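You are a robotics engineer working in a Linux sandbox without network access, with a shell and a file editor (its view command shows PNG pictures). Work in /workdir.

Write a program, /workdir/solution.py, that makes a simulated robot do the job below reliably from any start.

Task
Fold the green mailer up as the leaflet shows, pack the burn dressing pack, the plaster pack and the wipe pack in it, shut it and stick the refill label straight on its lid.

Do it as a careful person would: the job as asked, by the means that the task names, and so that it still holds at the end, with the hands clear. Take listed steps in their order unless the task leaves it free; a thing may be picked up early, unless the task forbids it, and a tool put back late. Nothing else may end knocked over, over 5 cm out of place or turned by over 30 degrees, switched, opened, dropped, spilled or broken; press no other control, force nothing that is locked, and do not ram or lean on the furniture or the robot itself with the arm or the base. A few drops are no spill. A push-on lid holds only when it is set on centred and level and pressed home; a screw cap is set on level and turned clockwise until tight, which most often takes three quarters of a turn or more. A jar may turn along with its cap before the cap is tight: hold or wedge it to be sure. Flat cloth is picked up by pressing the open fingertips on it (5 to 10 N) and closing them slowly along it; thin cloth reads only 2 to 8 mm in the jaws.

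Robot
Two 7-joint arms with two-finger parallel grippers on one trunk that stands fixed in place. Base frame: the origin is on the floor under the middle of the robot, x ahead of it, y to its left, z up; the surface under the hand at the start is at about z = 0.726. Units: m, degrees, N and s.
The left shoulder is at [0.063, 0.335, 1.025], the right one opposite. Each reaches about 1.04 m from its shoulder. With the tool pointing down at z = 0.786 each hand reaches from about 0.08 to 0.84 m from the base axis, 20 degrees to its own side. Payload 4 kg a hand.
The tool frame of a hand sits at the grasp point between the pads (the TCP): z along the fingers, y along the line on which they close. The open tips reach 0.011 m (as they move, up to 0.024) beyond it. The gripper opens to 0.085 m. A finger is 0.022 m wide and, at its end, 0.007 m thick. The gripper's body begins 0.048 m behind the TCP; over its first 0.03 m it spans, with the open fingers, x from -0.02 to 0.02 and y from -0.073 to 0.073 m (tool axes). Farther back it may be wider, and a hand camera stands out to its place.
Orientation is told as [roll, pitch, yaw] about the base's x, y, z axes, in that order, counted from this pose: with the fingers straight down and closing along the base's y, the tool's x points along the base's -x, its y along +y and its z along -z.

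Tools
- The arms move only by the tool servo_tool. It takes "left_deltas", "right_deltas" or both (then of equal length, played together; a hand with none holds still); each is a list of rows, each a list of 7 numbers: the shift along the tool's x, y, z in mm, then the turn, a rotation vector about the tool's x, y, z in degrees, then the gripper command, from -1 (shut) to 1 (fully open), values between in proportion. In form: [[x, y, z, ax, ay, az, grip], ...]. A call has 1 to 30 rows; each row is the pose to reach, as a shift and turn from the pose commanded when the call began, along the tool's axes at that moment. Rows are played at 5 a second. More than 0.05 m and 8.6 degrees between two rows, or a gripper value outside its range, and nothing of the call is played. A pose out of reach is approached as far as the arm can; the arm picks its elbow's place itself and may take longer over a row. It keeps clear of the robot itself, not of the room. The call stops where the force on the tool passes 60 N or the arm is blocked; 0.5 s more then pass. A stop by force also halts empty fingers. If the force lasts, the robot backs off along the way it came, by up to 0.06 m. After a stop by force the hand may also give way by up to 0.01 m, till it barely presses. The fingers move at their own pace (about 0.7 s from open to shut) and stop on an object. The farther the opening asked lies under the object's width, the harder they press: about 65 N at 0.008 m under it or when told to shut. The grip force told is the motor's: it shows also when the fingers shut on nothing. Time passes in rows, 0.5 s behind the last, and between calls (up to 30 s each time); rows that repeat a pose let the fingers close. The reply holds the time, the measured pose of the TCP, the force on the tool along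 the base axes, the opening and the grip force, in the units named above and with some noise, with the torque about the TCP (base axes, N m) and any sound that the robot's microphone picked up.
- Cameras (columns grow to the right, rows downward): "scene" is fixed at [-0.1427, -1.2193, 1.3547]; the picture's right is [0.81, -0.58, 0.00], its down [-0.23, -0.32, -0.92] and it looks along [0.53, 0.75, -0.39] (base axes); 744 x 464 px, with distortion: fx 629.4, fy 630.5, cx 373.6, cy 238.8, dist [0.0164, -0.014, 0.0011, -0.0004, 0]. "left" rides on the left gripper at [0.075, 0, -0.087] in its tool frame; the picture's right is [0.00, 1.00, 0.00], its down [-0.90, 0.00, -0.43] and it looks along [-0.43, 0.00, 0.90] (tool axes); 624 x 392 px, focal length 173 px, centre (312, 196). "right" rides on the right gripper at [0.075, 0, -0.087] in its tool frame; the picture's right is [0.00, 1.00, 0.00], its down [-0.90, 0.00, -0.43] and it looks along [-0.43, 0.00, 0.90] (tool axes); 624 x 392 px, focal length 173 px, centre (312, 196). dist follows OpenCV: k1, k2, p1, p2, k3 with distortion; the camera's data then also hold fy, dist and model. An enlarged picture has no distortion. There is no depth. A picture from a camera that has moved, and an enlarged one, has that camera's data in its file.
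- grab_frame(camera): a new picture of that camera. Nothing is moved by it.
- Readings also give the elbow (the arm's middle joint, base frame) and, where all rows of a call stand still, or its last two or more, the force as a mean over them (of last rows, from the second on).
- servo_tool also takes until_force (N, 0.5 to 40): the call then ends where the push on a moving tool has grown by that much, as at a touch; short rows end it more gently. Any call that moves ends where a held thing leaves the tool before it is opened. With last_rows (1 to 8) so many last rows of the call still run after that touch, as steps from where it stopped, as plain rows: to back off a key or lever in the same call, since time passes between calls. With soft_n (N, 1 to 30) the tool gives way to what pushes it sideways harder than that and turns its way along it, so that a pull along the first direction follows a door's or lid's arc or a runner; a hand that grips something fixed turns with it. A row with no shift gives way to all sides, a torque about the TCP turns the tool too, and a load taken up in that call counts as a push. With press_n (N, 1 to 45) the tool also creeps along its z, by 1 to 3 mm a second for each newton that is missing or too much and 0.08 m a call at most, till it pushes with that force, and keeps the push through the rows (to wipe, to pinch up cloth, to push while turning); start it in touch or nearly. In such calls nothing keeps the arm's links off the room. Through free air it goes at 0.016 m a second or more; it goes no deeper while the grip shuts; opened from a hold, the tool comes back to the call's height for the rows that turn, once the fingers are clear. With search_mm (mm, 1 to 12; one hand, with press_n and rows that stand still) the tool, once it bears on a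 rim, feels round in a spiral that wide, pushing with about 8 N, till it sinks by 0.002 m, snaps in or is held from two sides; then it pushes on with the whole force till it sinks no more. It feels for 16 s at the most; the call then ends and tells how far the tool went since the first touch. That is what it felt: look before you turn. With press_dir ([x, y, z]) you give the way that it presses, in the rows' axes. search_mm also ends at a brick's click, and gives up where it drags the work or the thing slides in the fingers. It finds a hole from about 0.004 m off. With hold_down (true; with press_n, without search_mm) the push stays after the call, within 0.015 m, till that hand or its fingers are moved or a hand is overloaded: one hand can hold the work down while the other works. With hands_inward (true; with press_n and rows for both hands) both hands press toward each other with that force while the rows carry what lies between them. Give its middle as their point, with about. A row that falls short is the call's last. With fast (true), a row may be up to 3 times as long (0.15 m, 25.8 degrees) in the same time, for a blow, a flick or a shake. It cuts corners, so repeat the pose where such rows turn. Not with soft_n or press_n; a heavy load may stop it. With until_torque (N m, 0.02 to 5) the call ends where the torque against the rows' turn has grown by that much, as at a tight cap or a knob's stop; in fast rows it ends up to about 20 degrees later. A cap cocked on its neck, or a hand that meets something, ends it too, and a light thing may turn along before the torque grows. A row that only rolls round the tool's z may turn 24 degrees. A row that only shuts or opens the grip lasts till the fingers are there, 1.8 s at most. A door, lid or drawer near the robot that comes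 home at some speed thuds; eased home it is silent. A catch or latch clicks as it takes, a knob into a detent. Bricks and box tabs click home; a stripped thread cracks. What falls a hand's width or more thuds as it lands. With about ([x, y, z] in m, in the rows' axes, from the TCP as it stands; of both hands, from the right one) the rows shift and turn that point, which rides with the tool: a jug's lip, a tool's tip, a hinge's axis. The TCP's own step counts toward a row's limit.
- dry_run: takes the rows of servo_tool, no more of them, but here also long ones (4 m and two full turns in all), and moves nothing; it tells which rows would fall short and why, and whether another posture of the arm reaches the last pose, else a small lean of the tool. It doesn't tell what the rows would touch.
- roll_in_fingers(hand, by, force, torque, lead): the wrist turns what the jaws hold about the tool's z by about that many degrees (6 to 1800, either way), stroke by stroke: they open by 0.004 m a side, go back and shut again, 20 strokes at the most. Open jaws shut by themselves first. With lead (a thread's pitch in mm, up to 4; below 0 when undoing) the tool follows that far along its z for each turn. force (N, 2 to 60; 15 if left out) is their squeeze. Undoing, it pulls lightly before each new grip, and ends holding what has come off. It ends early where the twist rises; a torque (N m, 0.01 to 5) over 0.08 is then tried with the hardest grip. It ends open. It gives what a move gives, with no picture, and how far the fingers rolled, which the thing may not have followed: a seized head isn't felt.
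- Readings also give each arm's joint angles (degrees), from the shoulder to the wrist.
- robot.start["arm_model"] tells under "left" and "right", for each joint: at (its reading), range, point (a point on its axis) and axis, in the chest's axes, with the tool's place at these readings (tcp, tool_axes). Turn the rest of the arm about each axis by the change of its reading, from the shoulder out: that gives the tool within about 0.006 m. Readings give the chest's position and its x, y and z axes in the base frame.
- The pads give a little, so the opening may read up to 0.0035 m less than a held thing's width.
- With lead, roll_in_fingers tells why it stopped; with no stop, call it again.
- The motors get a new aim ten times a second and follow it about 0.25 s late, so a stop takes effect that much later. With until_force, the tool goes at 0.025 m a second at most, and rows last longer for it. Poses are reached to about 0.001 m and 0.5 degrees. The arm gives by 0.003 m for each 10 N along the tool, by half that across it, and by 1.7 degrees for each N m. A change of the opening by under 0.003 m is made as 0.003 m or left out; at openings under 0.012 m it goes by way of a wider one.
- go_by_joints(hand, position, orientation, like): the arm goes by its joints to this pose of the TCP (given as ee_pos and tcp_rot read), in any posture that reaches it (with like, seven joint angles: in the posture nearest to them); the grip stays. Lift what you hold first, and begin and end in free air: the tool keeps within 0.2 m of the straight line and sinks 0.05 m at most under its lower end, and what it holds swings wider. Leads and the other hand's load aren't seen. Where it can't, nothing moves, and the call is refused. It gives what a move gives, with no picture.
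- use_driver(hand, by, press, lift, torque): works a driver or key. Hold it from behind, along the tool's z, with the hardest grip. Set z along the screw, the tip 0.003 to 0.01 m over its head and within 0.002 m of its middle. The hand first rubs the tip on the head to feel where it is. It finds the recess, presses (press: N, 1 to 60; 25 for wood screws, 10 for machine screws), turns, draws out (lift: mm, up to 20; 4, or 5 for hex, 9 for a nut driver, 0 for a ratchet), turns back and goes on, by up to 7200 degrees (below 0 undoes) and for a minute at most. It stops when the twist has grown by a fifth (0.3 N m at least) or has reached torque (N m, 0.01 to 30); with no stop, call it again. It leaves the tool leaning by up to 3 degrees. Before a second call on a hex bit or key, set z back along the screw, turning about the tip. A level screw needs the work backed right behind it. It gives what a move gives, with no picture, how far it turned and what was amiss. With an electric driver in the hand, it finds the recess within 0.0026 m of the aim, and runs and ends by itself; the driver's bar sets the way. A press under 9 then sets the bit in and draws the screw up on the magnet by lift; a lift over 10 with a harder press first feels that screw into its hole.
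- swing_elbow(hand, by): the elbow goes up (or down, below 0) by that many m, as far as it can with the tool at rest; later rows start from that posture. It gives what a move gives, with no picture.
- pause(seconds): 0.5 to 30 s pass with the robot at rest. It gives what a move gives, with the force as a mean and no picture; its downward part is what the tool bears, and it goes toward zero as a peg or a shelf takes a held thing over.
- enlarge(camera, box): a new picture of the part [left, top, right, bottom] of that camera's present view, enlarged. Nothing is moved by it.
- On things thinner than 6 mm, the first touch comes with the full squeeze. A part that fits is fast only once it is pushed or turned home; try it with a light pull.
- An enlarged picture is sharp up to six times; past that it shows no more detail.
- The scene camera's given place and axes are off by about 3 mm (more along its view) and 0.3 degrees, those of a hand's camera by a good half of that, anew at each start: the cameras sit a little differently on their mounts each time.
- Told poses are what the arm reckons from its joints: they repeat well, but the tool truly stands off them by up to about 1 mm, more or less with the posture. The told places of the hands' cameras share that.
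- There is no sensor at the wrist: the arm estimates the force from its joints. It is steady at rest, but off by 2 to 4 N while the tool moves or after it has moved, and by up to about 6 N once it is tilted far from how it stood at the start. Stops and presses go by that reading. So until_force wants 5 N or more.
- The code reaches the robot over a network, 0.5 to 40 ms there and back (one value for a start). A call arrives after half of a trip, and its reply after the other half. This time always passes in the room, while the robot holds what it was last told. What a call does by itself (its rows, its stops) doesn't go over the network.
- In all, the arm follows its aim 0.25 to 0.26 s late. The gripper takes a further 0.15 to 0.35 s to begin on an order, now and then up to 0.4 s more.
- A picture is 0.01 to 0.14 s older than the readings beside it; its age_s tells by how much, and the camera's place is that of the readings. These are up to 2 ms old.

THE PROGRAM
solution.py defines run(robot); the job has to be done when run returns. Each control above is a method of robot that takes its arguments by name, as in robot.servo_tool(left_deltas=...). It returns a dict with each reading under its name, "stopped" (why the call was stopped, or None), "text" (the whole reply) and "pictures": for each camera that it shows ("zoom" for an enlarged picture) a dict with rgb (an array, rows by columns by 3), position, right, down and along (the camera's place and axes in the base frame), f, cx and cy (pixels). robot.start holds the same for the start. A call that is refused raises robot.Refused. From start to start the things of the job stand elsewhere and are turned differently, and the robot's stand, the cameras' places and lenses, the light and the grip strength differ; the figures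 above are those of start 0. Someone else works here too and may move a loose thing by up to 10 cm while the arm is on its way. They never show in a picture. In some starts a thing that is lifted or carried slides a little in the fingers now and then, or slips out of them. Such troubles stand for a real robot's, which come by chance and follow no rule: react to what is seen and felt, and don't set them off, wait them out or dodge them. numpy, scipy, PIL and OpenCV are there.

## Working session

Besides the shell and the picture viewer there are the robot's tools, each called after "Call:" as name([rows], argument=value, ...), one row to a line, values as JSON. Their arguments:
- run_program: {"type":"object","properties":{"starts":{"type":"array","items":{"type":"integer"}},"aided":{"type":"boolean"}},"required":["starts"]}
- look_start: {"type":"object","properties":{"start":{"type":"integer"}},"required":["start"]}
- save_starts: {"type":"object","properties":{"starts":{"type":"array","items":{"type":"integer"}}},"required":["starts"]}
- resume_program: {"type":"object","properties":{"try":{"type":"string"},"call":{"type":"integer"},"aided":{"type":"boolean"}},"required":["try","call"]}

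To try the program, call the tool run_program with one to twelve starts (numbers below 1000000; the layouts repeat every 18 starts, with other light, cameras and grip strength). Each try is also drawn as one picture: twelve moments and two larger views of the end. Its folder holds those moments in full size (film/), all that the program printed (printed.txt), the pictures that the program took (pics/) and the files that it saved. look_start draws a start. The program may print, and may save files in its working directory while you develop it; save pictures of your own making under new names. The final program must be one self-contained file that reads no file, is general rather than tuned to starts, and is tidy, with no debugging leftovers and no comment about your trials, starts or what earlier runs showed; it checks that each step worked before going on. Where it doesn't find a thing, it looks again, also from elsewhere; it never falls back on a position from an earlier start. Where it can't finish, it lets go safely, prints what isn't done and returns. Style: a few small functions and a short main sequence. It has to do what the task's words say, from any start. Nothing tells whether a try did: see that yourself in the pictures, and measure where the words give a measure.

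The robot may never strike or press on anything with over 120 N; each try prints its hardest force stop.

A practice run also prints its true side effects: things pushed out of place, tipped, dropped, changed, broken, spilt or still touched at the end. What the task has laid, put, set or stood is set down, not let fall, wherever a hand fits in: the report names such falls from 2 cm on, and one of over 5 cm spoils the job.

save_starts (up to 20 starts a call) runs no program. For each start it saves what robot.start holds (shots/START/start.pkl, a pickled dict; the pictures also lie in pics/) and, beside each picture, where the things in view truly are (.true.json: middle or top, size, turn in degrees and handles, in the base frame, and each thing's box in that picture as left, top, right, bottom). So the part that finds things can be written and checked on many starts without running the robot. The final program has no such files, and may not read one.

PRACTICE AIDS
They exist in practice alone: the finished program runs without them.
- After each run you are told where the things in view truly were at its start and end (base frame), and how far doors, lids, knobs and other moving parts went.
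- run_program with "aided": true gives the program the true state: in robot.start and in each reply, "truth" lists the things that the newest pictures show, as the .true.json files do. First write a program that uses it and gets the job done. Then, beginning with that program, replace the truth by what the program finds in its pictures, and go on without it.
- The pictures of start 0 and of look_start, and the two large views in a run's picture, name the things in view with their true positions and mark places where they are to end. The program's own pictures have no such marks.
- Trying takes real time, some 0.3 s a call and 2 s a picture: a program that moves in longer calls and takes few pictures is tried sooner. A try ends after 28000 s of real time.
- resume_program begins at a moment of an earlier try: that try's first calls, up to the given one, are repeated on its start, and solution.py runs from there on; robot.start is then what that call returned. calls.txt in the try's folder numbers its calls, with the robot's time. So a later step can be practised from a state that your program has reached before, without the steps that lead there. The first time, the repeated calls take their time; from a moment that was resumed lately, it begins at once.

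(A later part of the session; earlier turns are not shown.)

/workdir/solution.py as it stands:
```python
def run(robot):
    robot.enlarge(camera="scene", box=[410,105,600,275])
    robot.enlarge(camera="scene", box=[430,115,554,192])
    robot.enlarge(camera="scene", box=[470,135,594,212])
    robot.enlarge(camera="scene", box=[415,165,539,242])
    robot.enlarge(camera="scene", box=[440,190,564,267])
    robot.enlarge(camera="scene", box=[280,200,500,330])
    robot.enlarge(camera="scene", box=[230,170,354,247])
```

View /workdir/runs/002_start0/pics/001_zoom.png

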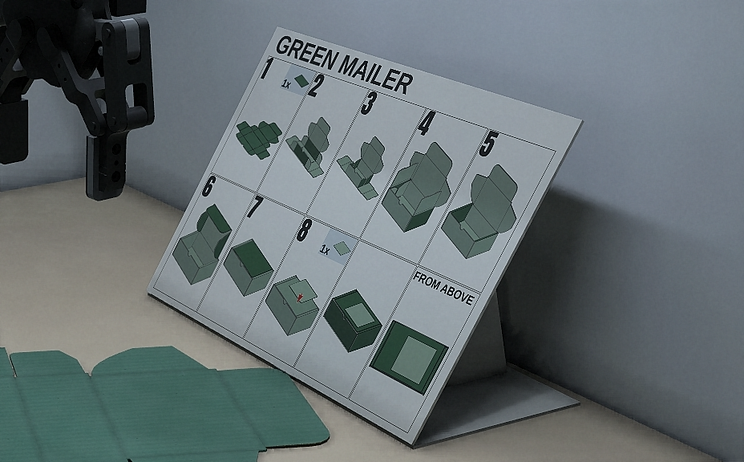

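View /workdir/runs/002_start0/pics/006_zoom.png

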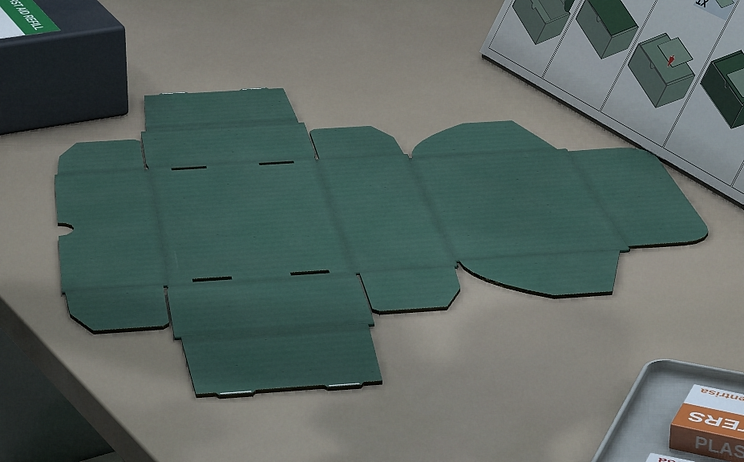

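View /workdir/runs/002_start0/pics/007_zoom.png

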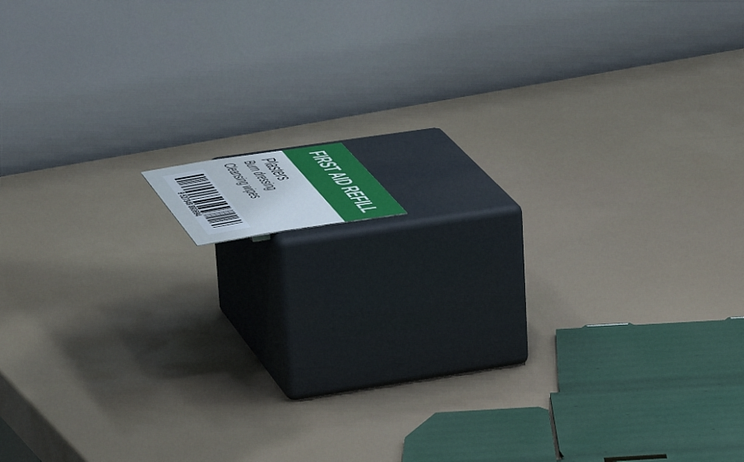

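```bash
cd /workdir; cat > dev/lib0.py <<'E'
import numpy as np, pickle, json
from scipy.spatial.transform import Rotation as Rot
R0=np.diag([-1.,1,-1])
def rpy(r,p,y): return Rot.from_euler('xyz',[r,p,y],degrees=True).as_matrix()@R0
class Bot:
    def __init__(s,robot):
        s.r=robot; s.last=robot.start; s.p={}; s.R={}; s.g={'left':1.,'right':1.}
        s.sync()
    def sync(s):
        for h in('left','right'):
            s.p[h]=np.array(s.last[h+'_ee_pos']); s.R[h]=rpy(*s.last[h+'_tcp_rot'])
    def move(s,h,p=None,R=None,g=None,v=0.04,w=8,**kw):
        p=s.p[h] if p is None else np.array(p,float); R=s.R[h] if R is None else R; g=s.g[h] if g is None else g
        p0,Ra=s.p[h],s.R[h]
        rv=Rot.from_matrix(Ra.T@R).as_rotvec()
        n=max(1,int(np.ceil(max(np.linalg.norm(p-p0)/v,np.degrees(np.linalg.norm(rv))/w))))
        P=[(p0+(p-p0)*k/n,Ra@Rot.from_rotvec(rv*k/n).as_matrix()) for k in range(1,n+1)]
        for i in range(0,n,30):
            rows=[[*(s.R[h].T@(a-s.p[h])*1000),*Rot.from_matrix(s.R[h].T@b).as_rotvec(degrees=True),g] for a,b in P[i:i+30]]
            s.last=s.r.servo_tool(**{h+'_deltas':[[float(x) for x in r] for r in rows]},**kw)
            s.p[h],s.R[h]=P[i:i+30][-1]; s.g[h]=g
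            if s.last['stopped']:
                print('stopped',s.last['stopped']); s.sync(); break
        return s.last
E
cat dev/lib0.py > solution.py; cat >> solution.py <<'E'
def run(robot):
    b=Bot(robot)
    r=b.move('left',[0.72,-0.1,1.08],rpy(0,-55,0))
    print(r['text']); print(r.keys(), r['pictures'].keys())
    robot.grab_frame(camera='left')
    r=b.move('left',[0.72,-0.1,1.0],rpy(0,-55,0))
    robot.grab_frame(camera='left')
    robot.enlarge(camera='left',box=[190,20,434,173])
    r=b.move('left',[0.72,-0.12,1.0],rpy(0,-10,-28))
    r=robot.grab_frame(camera='left')
    print(json.dumps(r['truth']))
    r=robot.enlarge(camera='left',box=[140,0,484,216])
    print(r['text'], {k:v for k,v in r['pictures']['zoom'].items() if k!='rgb'})
    r=b.move('left',[0.78,-0.19,0.98],rpy(0,-10,-28))
    r=robot.grab_frame(camera='left')
    print(json.dumps(r['truth']))
    import os; print(os.getcwd(), os.listdir('.'))
E
```

```text
(no output)
```

Call:
run_program(starts=[0], aided=true)

```text
start 0: the program ran to its end; ended at 7 s after 10 calls; force stops 0; side effects: none; picture: runs/003_start0/film.png
truly, at the start (base frame, m): green mailer middle [0.608, -0.09, 0.727], turned -118.0 degrees; burn dressing pack middle [0.599, -0.557, 0.737], turned 122.0 degrees; green mailer inside top [0.611, -0.092, 0.728], turned -118.0 degrees; plaster pack middle [0.67, -0.513, 0.737], turned 120.0 degrees; wipe pack middle [0.527, -0.602, 0.737], turned 124.0 degrees; refill label middle [0.563, 0.205, 0.8], turned -102.0 degrees; green mailer front wall middle [0.523, -0.045, 0.727], turned to 0.0 degrees (shut 90.0, open 0.0); green mailer right front ear middle [0.467, -0.154, 0.727], turned to -0.0 degrees (shut 90.0, open 0.0);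 green mailer left front ear middle [0.581, 0.063, 0.727], turned to -0.0 degrees (shut 90.0, open 0.0); green mailer right inner wall middle [0.511, -0.274, 0.727], turned to 0.0 degrees (shut 90.0, open 0.0); refill tray middle [0.599, -0.557, 0.732], turned 122.0 degrees; green mailer right wall top middle [0.528, -0.241, 0.727], turned to 0.0 degrees (shut 90.0, open 0.0); green mailer right outer wall middle [0.546, -0.208, 0.727], turned to 0.0 degrees (shut 90.0, open 0.0); label feeder middle [0.599, 0.197, 0.763], turned -102.0 degrees; green mailer left outer wall middle [0.67, 0.028, 0.727], turned to 0.0 degrees (shut 90.0, open 0.0); green mailer right back ear middle [0.634, -0.242, 0.727], turned to 0.0 degrees (shut 90.0, open 0.0)
truly, at the end (base frame, m): green mailer middle [0.608, -0.09, 0.727], turned -118.0 degrees; burn dressing pack middle [0.599, -0.557, 0.737], turned 122.0 degrees; green mailer inside top [0.611, -0.092, 0.728], turned -118.0 degrees; plaster pack middle [0.67, -0.513, 0.737], turned 120.0 degrees; wipe pack middle [0.527, -0.602, 0.737], turned 124.0 degrees; refill label middle [0.563, 0.205, 0.8], turned -102.0 degrees; green mailer back wall middle [0.693, -0.135, 0.727], turned to -0.0 degrees (shut 90.0, open 0.0); green mailer lid middle [0.776, -0.179, 0.727], turned to -0.0 degrees (shut 90.0, open 0.0); green mailer left back ear middle [0.749, -0.026, 0.727], turned to 0.0 degrees (shut 90.0, open 0.0); green mailer left lid wing middle [0.829, -0.079, 0.727], turned to 0.0 degrees (shut 90.0, open 0.0); green mailer left outer wall middle [0.67, 0.028, 0.727], turned to 0.0 degrees (shut 90.0, open 0.0); green mailer right back ear middle [0.634, -0.242, 0.727], turned to 0.0 degrees (shut 90.0, open 0.0);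 green mailer right lid wing middle [0.724, -0.279, 0.727], turned to 0.0 degrees (shut 90.0, open 0.0); green mailer tuck flap middle [0.856, -0.221, 0.727], turned to -0.0 degrees (shut 90.0, open 0.0); green mailer left wall top middle [0.687, 0.061, 0.727], turned to 0.0 degrees (shut 90.0, open 0.0); green mailer right outer wall middle [0.546, -0.208, 0.727], turned to 0.0 degrees (shut 90.0, open 0.0)
truly, parts that move: green mailer front wall turns from 90 (shut) to 0 (open) degrees: 0 at the start, 0 to 0 on the way, 0 at the end; green mailer right front ear turns from 90 (shut) to 0 (open) degrees: -0 at the start, -0 to -0 on the way, -0 at the end; green mailer left front ear turns from 90 (shut) to 0 (open) degrees: -0 at the start, -0 to -0 on the way, -0 at the end; green mailer right inner wall turns from 90 (shut) to 0 (open) degrees: 0 at the start, 0 to 0 on the way, 0 at the end; green mailer right wall top turns from 90 (shut) to 0 (open) degrees: 0 at the start, 0 to 0 on the way, 0 at the end; green mailer right outer wall turns from 90 (shut) to 0 (open) degrees: 0 at the start, 0 to 0 on the way, 0 at the end; green mailer left outer wall turns from 90 (shut) to 0 (open) degrees: 0 at the start, 0 to 0 on the way, 0 at the end; green mailer right back ear turns from 90 (shut) to 0 (open) degrees: 0 at the start, 0 to 0 on the way, 0 at the end
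], "yaw": 120.0, "tilt": 0, "foot_top_z": [0.729, 0.745]}, {"name": "wipe pack", "centre": [0.527, -0.602, 0.737], "size": [0.082, 0.054, 0.016], "yaw": 124.0, "tilt": 0, "foot_top_z": [0.729, 0.745]}, {"name": "refill label", "centre": [0.563, 0.205, 0.8], "size": [0.102, 0.092, 0.0], "yaw": -102.0, "tilt": 0, "foot_top_z": [0.8, 0.801]}, {"name": "green mailer back wall", "centre": [0.693, -0.135, 0.727], "moves": "turns", "axis": [-0.47, -0.88, 0.0], "pivot": [0.662, -0.119, 0.727], "now": -0.0, "shut_open": [90.0, 0.0]}, {"name": "green mailer lid", "centre": [0.776, -0.179, 0.727], "moves": "turns", "axis": [-0.47, -0.88, 0.0], "pivot": [0.723, -0.151, 0.727], "now": -0.0, "shut_open": [90.0, 0.0]}, {"name": "green mailer left back ear", "centre": [0.749, -0.026, 0.727], "handles": [[0.755, -0.005, 0.727]], "moves": "turns", "axis": [0.88, -0.47, 0.0], "pivot": [0.738, -0.051, 0.727], "now": 0.0, "shut_open": [90.0, 0.0]}, {"name": "green mailer left lid wing", "centre": [0.829, -0.079, 0.727], "handles": [[0.852, -0.062, 0.727]], "moves": "turns", "axis": [0.88, -0.47, 0.0], "pivot": [0.815, -0.101, 0.727], "now": 0.0, "shut_open": [90.0, 0.0]}, {"name": "green mailer left outer wall", "centre": [0.67, 0.028, 0.727], "moves": "turns", "axis": [0.88, -0.47, 0.0], "pivot": [0.654, -0.003, 0.727], "now": 0.0, "shut_open": [90.0, 0.0]}, {"name": "green mailer right back ear", "centre": [0.634, -0.242, 0.727], "handles": [[0.621, -0.26, 0.727]], "moves": "turns", "axis": [-0.88, 0.47, 0.0], "pivot": [0.649, -0.219, 0.727], "now": 0.0, "shut_open": [90.0, 0.0]}, {"name": "green mailer right lid wing", "centre": [0.724, -0.279, 0.727], "handles": [[0.723, -0.308, 0.727]], "moves": "turns", "axis": [-0.88, 0.47, 0.0], "pivot": [0.734, -0.255, 0.727], "now": 0.0, "shut_open":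 [90.0, 0.0]}, {"name": "green mailer tuck flap", "centre": [0.856, -0.221, 0.727], "handles": [[0.877, -0.232, 0.727]], "moves": "turns", "axis": [-0.47, -0.88, 0.0], "pivot": [0.829, -0.207, 0.727], "now": -0.0, "shut_open": [90.0, 0.0]}, {"name": "green mailer left wall top", "centre": [0.687, 0.061, 0.727], "moves": "turns", "axis": [0.88, -0.47, 0.0], "pivot": [0.686, 0.058, 0.727], "now": 0.0, "shut_open": [90.0, 0.0]}, {"name": "green mailer right outer wall", "centre": [0.546, -0.208, 0.727], "moves": "turns", "axis": [-0.88, 0.47, 0.0], "pivot": [0.562, -0.177, 0.727], "now": 0.0, "shut_open": [90.0, 0.0]}]
/workdir/runs/003_start0 ['.link', 'solution.py', 'printed.txt', 'pics']
```

```bash
cd /workdir; ls runs/003_start0/pics; cut -c1-400 runs/003_start0/printed.txt | head -60
```

```text
000_left.json
000_left.png
000_right.json
000_right.png
000_scene.json
000_scene.png
002_left.json
002_left.png
004_left.json
004_left.png
005_zoom.json
005_zoom.png
008_left.json
008_left.png
009_zoom.json
009_zoom.png
011_left.json
011_left.png
time: 2.5
left_ee_pos: [0.72, -0.1002, 1.0796]
left_tcp_rot: [0.2, -54.6, -0.2]
left_force: [0.6, -0.4, -2.0]
left_ft_torque: [-0.24, -0.36, 0.44]
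left_finger_gap: 0.0853
left_grasp_force: 0.0
left_joint angles: [45.2, 43.1, -2.8, 60.4, 56.2, 48.1, 104.8]
left_elbow: [0.2659, 0.1298, 1.332]
right_ee_pos: [0.4511, -0.4353, 1.0718]
right_tcp_rot: [0.0, 0.0, 0.0]
right_force: [0.7, -0.4, -0.1]
right_ft_torque: [0.08, 0.1, 0.02]
right_finger_gap: 0.0853
right_grasp_force: 0.2
right_joint angles: [35.5, 23.8, 75.5, 88.4, -23.0, 85.7, -139.6]
right_elbow: [0.209, -0.2359, 1.4071]
left joints allow a turn about the tool's z of: [70.0, -340.0]
chest position: [0.0001, -0.0001, 1.0248]
chest axes: [[1.0, 0.0, 0.0], [0.0, 1.0, 0.0], [0.0, 0.0, 1.0]]
dict_keys(['stopped', 'text', 'time', 'left_ee_pos', 'left_tcp_rot', 'left_force', 'left_ft_torque', 'left_finger_gap', 'left_grasp_force', 'left_joint angles', 'left_elbow', 'right_ee_pos', 'right_tcp_rot', 'right_force', 'right_ft_torque', 'right_finger_gap', 'right_grasp_force', 'right_joint angles', 'right_elbow', "left joints allow a turn about the tool's z of", 'chest position', 'chest axes'
[{"name": "green mailer", "centre": [0.608, -0.09, 0.727], "size": [0.196, 0.123, 0.003], "yaw": -118.0, "tilt": 0, "foot_top_z": [0.725, 0.728]}, {"name": "burn dressing pack", "centre": [0.599, -0.557, 0.737], "size": [0.096, 0.052, 0.016], "yaw": 122.0, "tilt": 0, "foot_top_z": [0.729, 0.745]}, {"name": "green mailer inside", "top": [0.611, -0.092, 0.728], "size": [0.152, 0.096], "yaw": -118.0}
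1.81 times; it has an f, cx and cy of its own {'position': array([ 0.6225, -0.0804,  1.0523]), 'right': array([0.3589, 0.9327, 0.0367]), 'down': array([ 0.6254, -0.2694,  0.7324]), 'along': array([ 0.6929, -0.2399, -0.6799]), 'f': 313.9, 'cx': 312.0, 'cy': 355.5, 'age_s': 0.024}
[{"name": "green mailer", "centre": [0.608, -0.09, 0.727], "size": [0.196, 0.123, 0.003], "yaw": -118.0, "tilt": 0, "foot_top_z": [0.725, 0.728]}, {"name": "burn dressing pack", "centre": [0.599, -0.557, 0.737], "size": [0.096, 0.052, 0.016], "yaw": 122.0, "tilt": 0, "foot_top_z": [0.729, 0.745]}, {"name": "green mailer inside", "top": [0.611, -0.092, 0.728], "size": [0.152, 0.096], "yaw": -118.0}
/workdir/runs/003_start0 ['.link', 'solution.py', 'printed.txt', 'pics']
```

View /workdir/runs/003_start0/pics/005_zoom.png

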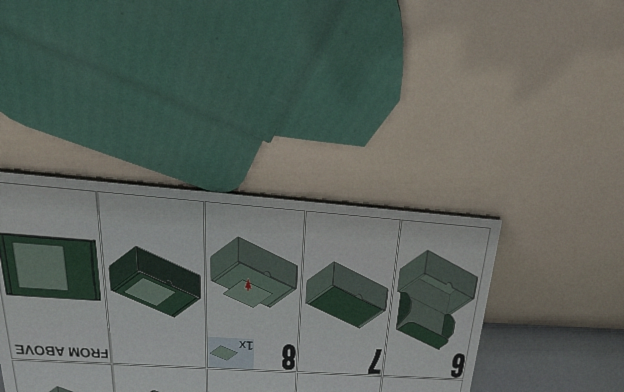

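View /workdir/runs/003_start0/pics/011_left.png

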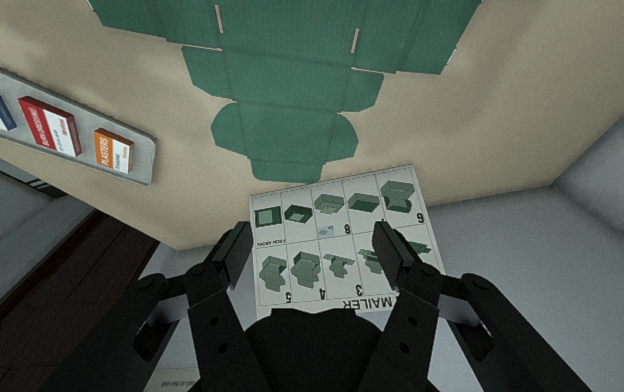

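```bash
cd /workdir; cat >> dev/lib0.py <<'E'
def proj(c,P):
    d=np.atleast_2d(P)-c['position']; z=d@c['along']
    return np.c_[c['cx']+c['f']*(d@c['right'])/z, c['cy']+c['f']*(d@c['down'])/z]
def zoom_at(robot,cam,c,P,k):
    u,v=proj(c,np.array(P))[0]; H,W=c['rgb'].shape[:2]
    w,h=W/k/2,H/k/2
    u=min(max(u,w),W-w); v=min(max(v,h),H-h)
    return robot.enlarge(camera=cam,box=[int(round(x)) for x in (u-w,v-h,u+w,v+h)])
E
cat dev/lib0.py > solution.py; cat >> solution.py <<'E'
def run(robot):
    b=Bot(robot); out=[]
    r=b.move('left',[0.80,-0.13,1.02],rpy(0,-75,0))
    c=robot.grab_frame(camera='left')['pictures']['left']
    out.append(zoom_at(robot,'left',c,[0.98,-0.15,0.83],2.6))
    for y in (-0.04,-0.14,-0.24):
        for P in ([0.94,y,0.78],[1.0,y,0.87]):
            out.append(zoom_at(robot,'left',c,P,6))
    o=np.array([0.608,-0.09,0.727]); a=np.radians(-28); ex=np.array([np.cos(a),np.sin(a),0]); ey=np.array([-ex[1],ex[0],0])
    for u,v in[(0.23,0),(0.1,0.1),(0,0.15),(-0.06,0.08),(-0.06,-0.08),(0,-0.15),(0.1,-0.1),(0,0)]:
        P=o+u*ex+v*ey
        r=b.move('left',P+ex*0.095+[0,0,0.2],rpy(0,-10,-28))
        r=robot.grab_frame(camera='left'); c=r['pictures']['left']
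        out.append(zoom_at(robot,'left',c,P,3.0))
    pickle.dump(out,open('out.pkl','wb'))
E
```

```text
(no output)
```

Call:
run_program(starts=[0], aided=true)

```text
start 0: the program ran to its end; ended at 19 s after 33 calls; force stops 0; side effects: none; picture: runs/004_start0/film.png
truly, at the start (base frame, m): green mailer middle [0.608, -0.09, 0.727], turned -118.0 degrees; burn dressing pack middle [0.599, -0.557, 0.737], turned 122.0 degrees; green mailer inside top [0.611, -0.092, 0.728], turned -118.0 degrees; plaster pack middle [0.67, -0.513, 0.737], turned 120.0 degrees; wipe pack middle [0.527, -0.602, 0.737], turned 124.0 degrees; refill label middle [0.563, 0.205, 0.8], turned -102.0 degrees; green mailer front wall middle [0.523, -0.045, 0.727], turned to 0.0 degrees (shut 90.0, open 0.0); green mailer right front ear middle [0.467, -0.154, 0.727], turned to -0.0 degrees (shut 90.0, open 0.0); green mailer left front ear middle [0.581, 0.063, 0.727], turned to -0.0 degrees (shut 90.0, open 0.0); green mailer right inner wall middle [0.511, -0.274, 0.727], turned to 0.0 degrees (shut 90.0, open 0.0); refill tray middle [0.599, -0.557, 0.732], turned 122.0 degrees; green mailer right wall top middle [0.528, -0.241, 0.727], turned to 0.0 degrees (shut 90.0, open 0.0); green mailer right outer wall middle [0.546, -0.208, 0.727], turned to 0.0 degrees (shut 90.0, open 0.0); label feeder middle [0.599, 0.197, 0.763], turned -102.0 degrees; green mailer left outer wall middle [0.67, 0.028, 0.727], turned to 0.0 degrees (shut 90.0, open 0.0); green mailer right back ear middle [0.634, -0.242, 0.727], turned to 0.0 degrees (shut 90.0, open 0.0)
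truly, at the end (base frame, m): green mailer middle [0.608, -0.09, 0.727], turned -118.0 degrees; burn dressing pack middle [0.599, -0.557, 0.737], turned 122.0 degrees; green mailer inside top [0.611, -0.092, 0.728], turned -118.0 degrees; plaster pack middle [0.67, -0.513, 0.737], turned 120.0 degrees; wipe pack middle [0.527, -0.602, 0.737], turned 124.0 degrees; refill label middle [0.563, 0.205, 0.8], turned -102.0 degrees; green mailer back wall middle [0.693, -0.135, 0.727], turned to -0.0 degrees (shut 90.0, open 0.0); green mailer right back ear middle [0.634, -0.242, 0.727], turned to 0.0 degrees (shut 90.0, open 0.0); green mailer lid middle [0.776, -0.179, 0.727], turned to -0.0 degrees (shut 90.0, open 0.0); green mailer left back ear middle [0.749, -0.026, 0.727], turned to 0.0 degrees (shut 90.0, open 0.0); green mailer right outer wall middle [0.546, -0.208, 0.727], turned to 0.0 degrees (shut 90.0, open 0.0); green mailer left outer wall middle [0.67, 0.028, 0.727], turned to 0.0 degrees (shut 90.0, open 0.0); green mailer right lid wing middle [0.724, -0.279, 0.727], turned to 0.0 degrees (shut 90.0, open 0.0); green mailer front wall middle [0.523, -0.045, 0.727], turned to 0.0 degrees (shut 90.0, open 0.0); green mailer left lid wing middle [0.829, -0.079, 0.727], turned to 0.0 degrees (shut 90.0, open 0.0); green mailer right wall top middle [0.528, -0.241, 0.727], turned to 0.0 degrees (shut 90.0, open 0.0)
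truly, parts that move: green mailer front wall turns from 90 (shut) to 0 (open) degrees: 0 at the start, 0 to 0 on the way, 0 at the end; green mailer right front ear turns from 90 (shut) to 0 (open) degrees: -0 at the start, -0 to -0 on the way, -0 at the end; green mailer left front ear turns from 90 (shut) to 0 (open) degrees: -0 at the start, -0 to -0 on the way, -0 at the end; green mailer right inner wall turns from 90 (shut) to 0 (open) degrees: 0 at the start, 0 to 0 on the way, 0 at the end; green mailer right wall top turns from 90 (shut) to 0 (open) degrees: 0 at the start, 0 to 0 on the way, 0 at the end; green mailer right outer wall turns from 90 (shut) to 0 (open) degrees: 0 at the start, 0 to 0 on the way, 0 at the end; green mailer left outer wall turns from 90 (shut) to 0 (open) degrees: 0 at the start, 0 to 0 on the way, 0 at the end; green mailer right back ear turns from 90 (shut) to 0 (open) degrees: 0 at the start, 0 to 0 on the way, 0 at the end
```

```bash
cd /workdir; python3 - <<'E'
import pickle,numpy as np,cv2
from PIL import Image
o=pickle.load(open('runs/004_start0/out.pkl','rb'))
Z=[r['pictures']['zoom'] for r in o]
f=lambda i:Z[i]['rgb'][::-1,::-1]
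im=np.vstack([np.hstack([f(2),f(4),f(6)]),np.hstack([f(1),f(3),f(5)])])
Image.fromarray(np.clip(im*1.6,0,255).astype('uint8')).save('dev/leaf.png')
# ortho
O=np.array([0.608,-0.09,0.7283]); a=np.radians(-28); ex=np.array([np.cos(a),np.sin(a),0]); ey=np.array([-ex[1],ex[0],0])
s=0.0004
U,V=np.meshgrid(np.arange(-0.15,0.33,s),np.arange(0.26,-0.26,-s))
P=O+U[...,None]*ex+V[...,None]*ey
best=np.full(U.shape,9.);out=np.zeros(U.shape+(3,),'uint8')
for c in Z[7:]:
    d=P-c['position'];z=d@c['along'];x=c['cx']+c['f']*(d@c['right'])/z-.5;y=c['cy']+c['f']*(d@c['down'])/z-.5
    w=cv2.remap(c['rgb'],x.astype('f4'),y.astype('f4'),cv2.INTER_LINEAR)
    dist=np.hypot((x-312)/312,(y-196)/196); dist[(x<0)|(x>623)|(y<0)|(y>391)]=9
    m=dist<best; out[m]=w[m]; best[m]=dist[m]
Image.fromarray(np.clip(out*1.5,0,255).astype('uint8')).save('dev/ortho.png')
T={}
import json
for c in ['scene','left','right']:
  for t in json.load(open(f'/workdir/shots/0/pics/000_{c}.true.json'))['things']: T[t['name']]=t
for r in o:
    for t in r['truth']: T[t['name']]=t
L=lambda p:np.round([(np.array(p)-O)@ex*1000,(np.array(p)-O)@ey*1000],1)
for n,t in T.items():
    if 'pivot' in t: print(n,L(t['centre']),'piv',L(t['pivot']),[L(h) for h in t.get('handles',[])])
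E
```

```text
green mailer front wall [-96.2  -0.2] piv [-62.2  -0.2] []
green mailer right front ear [ -94.4 -122.7] piv [-96.5 -95.5] [array([ -90.8, -144.5])]
green mailer left front ear [-95.7 122.4] piv [-97.6  94.2] [array([-91.3, 144. ])]
green mailer right inner wall [   0.7 -208. ] piv [-1.000e-01 -1.745e+02] [array([ 1.000e-01, -2.344e+02])]
green mailer right wall top [   0.3 -170.9] piv [   0.6 -167.3] []
green mailer right outer wall [   0.7 -133.3] piv [  0.2 -98.4] []
green mailer left outer wall [ -0.7 133.3] piv [-0.2 98.4] []
green mailer right back ear [  94.3 -122. ] piv [ 96.8 -94.7] [array([  91.3, -144. ])]
green mailer lid [190.1   0.3] piv [1.302e+02 1.000e-01] []
green mailer left lid wing [190.  113.5] piv [187.9  87.5] [array([202.3, 139.3])]
green mailer back wall [96.2  0.2] piv [61.3 -0.3] []
green mailer tuck flap [280.5   0.8] piv [250.1   0.4] [array([304.2,   0.9])]
green mailer left back ear [ 94.4 122.7] piv [96.5 95.5] [array([ 89.9, 144.1])]
green mailer right lid wing [ 191.2 -112.4] piv [188.7 -86.5] [array([ 203.9, -138.5])]
green mailer left wall top [ -1.1 170.4] piv [ -0.6 167.3] []
green mailer left inner wall [ -0.7 208. ] piv [ -0.8 174. ] [array([ -0.9, 233.9])]
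```

View /workdir/dev/leaf.png

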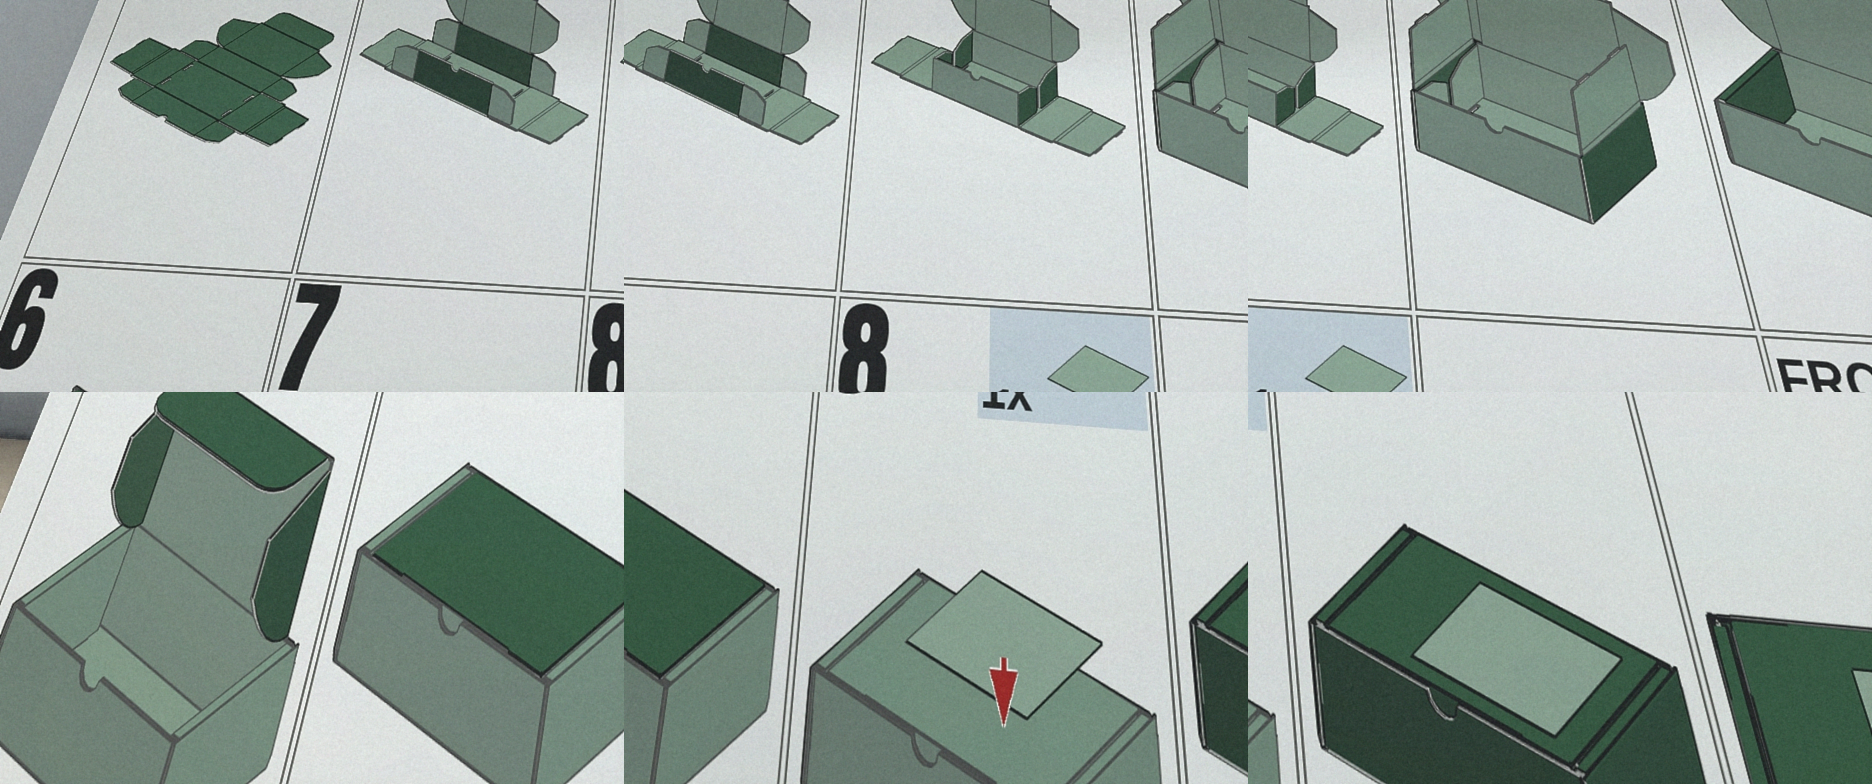

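View /workdir/dev/ortho.png

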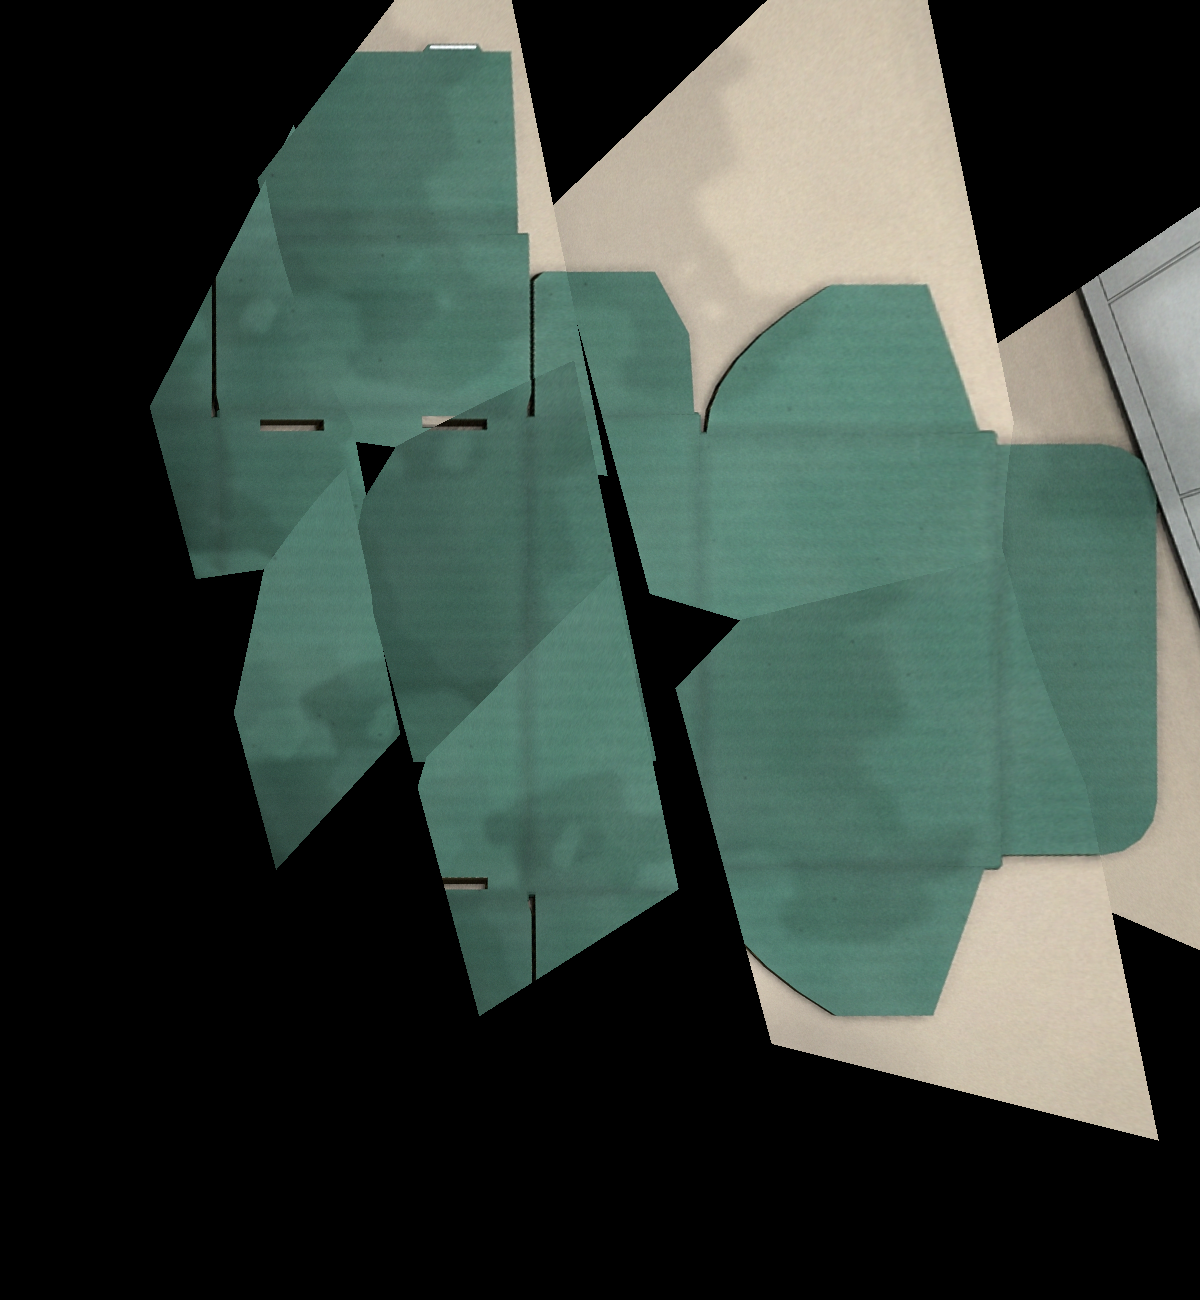

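```bash
cd /workdir
cat > dev/lib1.py <<'E'
import numpy as np, pickle, json, time
from scipy.spatial.transform import Rotation as Rot
R0=np.diag([-1.,1,-1]); H=('left','right'); A=np.array
def rpy(r,p,y): return Rot.from_euler('xyz',[r,p,y],degrees=True).as_matrix()@R0
def rot(ax,d): return Rot.from_euler(ax,d,degrees=True).as_matrix()
def sd(a): return np.sin(np.radians(a))
def cd(a): return np.cos(np.radians(a))
def proj(c,P):
    d=np.atleast_2d(P)-c['position']; z=d@c['along']
    return np.c_[c['cx']+c['f']*(d@c['right'])/z, c['cy']+c['f']*(d@c['down'])/z]
SHORT={'front wall':'F','back wall':'B','lid':'lid','tuck flap':'tuck'}
def short(n):
    n=n.replace('green mailer ','')
    return SHORT.get(n,''.join(w[0] for w in n.split()))
def reach(gap): return 11+np.sqrt(57.5**2-(gap/2-5.7)**2)-44
class Bot:
    """poses: (tip mm in box frame, R in box frame, gap mm)"""
    def __init__(s,robot):
        s.r=robot; s.last=robot.start; s.p={}; s.R={}; s.g={h:robot.start[h+'_finger_gap']*1000 for h in H}
        for h in H:
            if s.g[h]<5: s.g[h]=0
        s.T={}; s.sync(); s.scene=None; s.o=np.zeros(3); s.B=np.eye(3)
    def sync(s,hs=H):
        for h in hs:
            s.p[h]=np.array(s.last[h+'_ee_pos'])*1000; s.R[h]=rpy(*s.last[h+'_tcp_rot'])
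    def frame(s,o,a): s.o=A(o,float); s.B=rot('z',a)
    def truth(s,cams=('scene',)):
        T={}
        for c in cams:
            r=s.r.grab_frame(camera=c)
            if c=='scene': s.scene=r['pictures']['scene']
            for t in r['truth']: T[t['name']]=t
        s.T.update(T); return T
    def tip(s,h): return s.B.T@(s.p[h]+s.R[h][:,2]*reach(s.g[h])-s.o), s.B.T@s.R[h], s.g[h]
    def mtip(s,h):
        R=rpy(*s.last[h+'_tcp_rot']); return s.B.T@(A(s.last[h+'_ee_pos'])*1000+R[:,2]*reach(s.last[h+'_finger_gap']*1000)-s.o)
    def expand(s,h,keys,v,w):
        p,R,g=s.tip(h); out=[]
        for k in keys:
            k=tuple(k)+(None,)*(3-len(k))
            p1=p if k[0] is None else A(k[0],float); R1=R if k[1] is None else k[1]; g1=g if k[2] is None else k[2]
            rv=Rot.from_matrix(R.T@R1).as_rotvec()
            n=max(1,int(np.ceil(max(np.linalg.norm(p1-p)/v,np.degrees(np.linalg.norm(rv))/w)-1e-6)))
            out.append((p,R,g,p1,rv,g1,n)); p,R,g=p1,R1,g1
        return out
    def go(s,L=None,Rr=None,v=35,w=8,**kw):
        seg={h:s.expand(h,k,v,w) for h,k in zip(H,(L,Rr)) if k}
        m=max(len(x) for x in seg.values()); P={h:[] for h in seg}
        for i in range(m):
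            n=max(x[i][6] for x in seg.values() if i<len(x))
            for h,x in seg.items():
                if i>=len(x): P[h]+=[P[h][-1]]*n; continue
                p,R,g,p1,rv,g1,_=x[i]
                for k in range(1,n+1):
                    Rk=s.B@R@Rot.from_rotvec(rv*k/n).as_matrix(); gk=g+(g1-g)*k/n
                    P[h].append((s.o+s.B@(p+(p1-p)*k/n)-Rk[:,2]*reach(gk),Rk,gk))
        n=len(next(iter(P.values())))
        for i in range(0,n,30):
            arg={h+'_deltas':[[float(x) for x in(*(s.R[h].T@(a-s.p[h])),*Rot.from_matrix(s.R[h].T@b).as_rotvec(degrees=True),np.clip(g/42.5-1,-1,1))] for a,b,g in P[h][i:i+30]] for h in P}
            s.last=s.r.servo_tool(**arg,**kw)
            for h in P: s.p[h],s.R[h],s.g[h]=P[h][i:i+30][-1]
            extra=[l for l in s.last['text'].split('\n') if not l.startswith(('time','left_','right_','chest','left joints','right joints'))]
            if extra: print('   >>',extra)
            if s.last['stopped'] or 'press_n' in kw or 'soft_n' in kw: s.sync(P)
            if s.last['stopped']: break
        return s.last
    def rep(s,tag,cams=()):
        T=s.truth(cams) if cams else {t['name']:t for t in s.last.get('truth',[])}
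        o=f"{tag} t={s.last['time']}"
        for h in H: o+=f" {h[0]}{np.round(s.mtip(h),1).tolist()} F{np.round(s.B.T@s.last[h+'_force'],1).tolist()}"
        if 'green mailer' in T:
            t=T['green mailer']; o+=f" box{np.round(s.B.T@(A(t['centre'])*1000-s.o)).astype(int).tolist()} y{t['yaw']:.0f} t{t['tilt']}"
        o+=' | '+' '.join(f"{short(n)}={t['now']:.0f}" for n,t in sorted(T.items()) if 'now' in t and abs(t['now'])>0.6)
        print(o)
    def snap(s,P=(0,0,40),k=3.0):
        if s.scene is None: s.truth()
        c=s.scene; u,v=proj(c,(s.o+s.B@A(P))/1000)[0]; Hh,W=c['rgb'].shape[:2]; w,h=W/k/2,Hh/k/2
        u=min(max(u,w),W-w); v=min(max(v,h),Hh-h)
        return s.r.enlarge(camera='scene',box=[int(round(x)) for x in (u-w,v-h,u+w,v+h)])
    def wait(s,t): s.last=s.r.pause(seconds=t)
def ori(yaw,tx=0,ty=0): return rot('x',tx)@rot('y',ty)@rot('z',yaw)@R0
E
cat dev/lib1.py > solution.py; cat >> solution.py <<'E'
def run(robot):
    b=Bot(robot); T=b.truth(); m=T['green mailer']
    b.frame([m['centre'][0]*1000,m['centre'][1]*1000,m['foot_top_z'][0]*1000],m['yaw']+90); print(m)
    b.go([([30,70,60],ori(0,-30),0)],[([-148,-50,60],ori(0),0)]); b.rep('above')
    b.go([([30,70,12],)],[([-148,-50,6],)]); b.rep('near')
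    for z in (3,2,1,0,-1,-2,-3):
        b.go(None,[([-148,-50,z],),(None,),(None,)]); b.rep(f'z{z}')
    b.go(None,[([-148,-50,1],)])
    for z in (8,6,4,3):
        b.go([([30,70,z],),(None,),(None,)]); b.rep(f'lz{z}')
    for u in (-143,-142,-141,-140,-139):
        b.go(None,[([u,-50,1],),(None,),(None,)]); b.rep(f'u{u}')
    b.snap((-80,0,30))
    for a in (5,10,20,30,45,60):
        b.go(None,[([-62-66*cd(a)-11,-50,1+60*sd(a)],)],v=4); b.rep(f'a{a}')
    b.snap((-80,0,30)); b.rep('x',['scene'])
E
```

```text
(no output)
```

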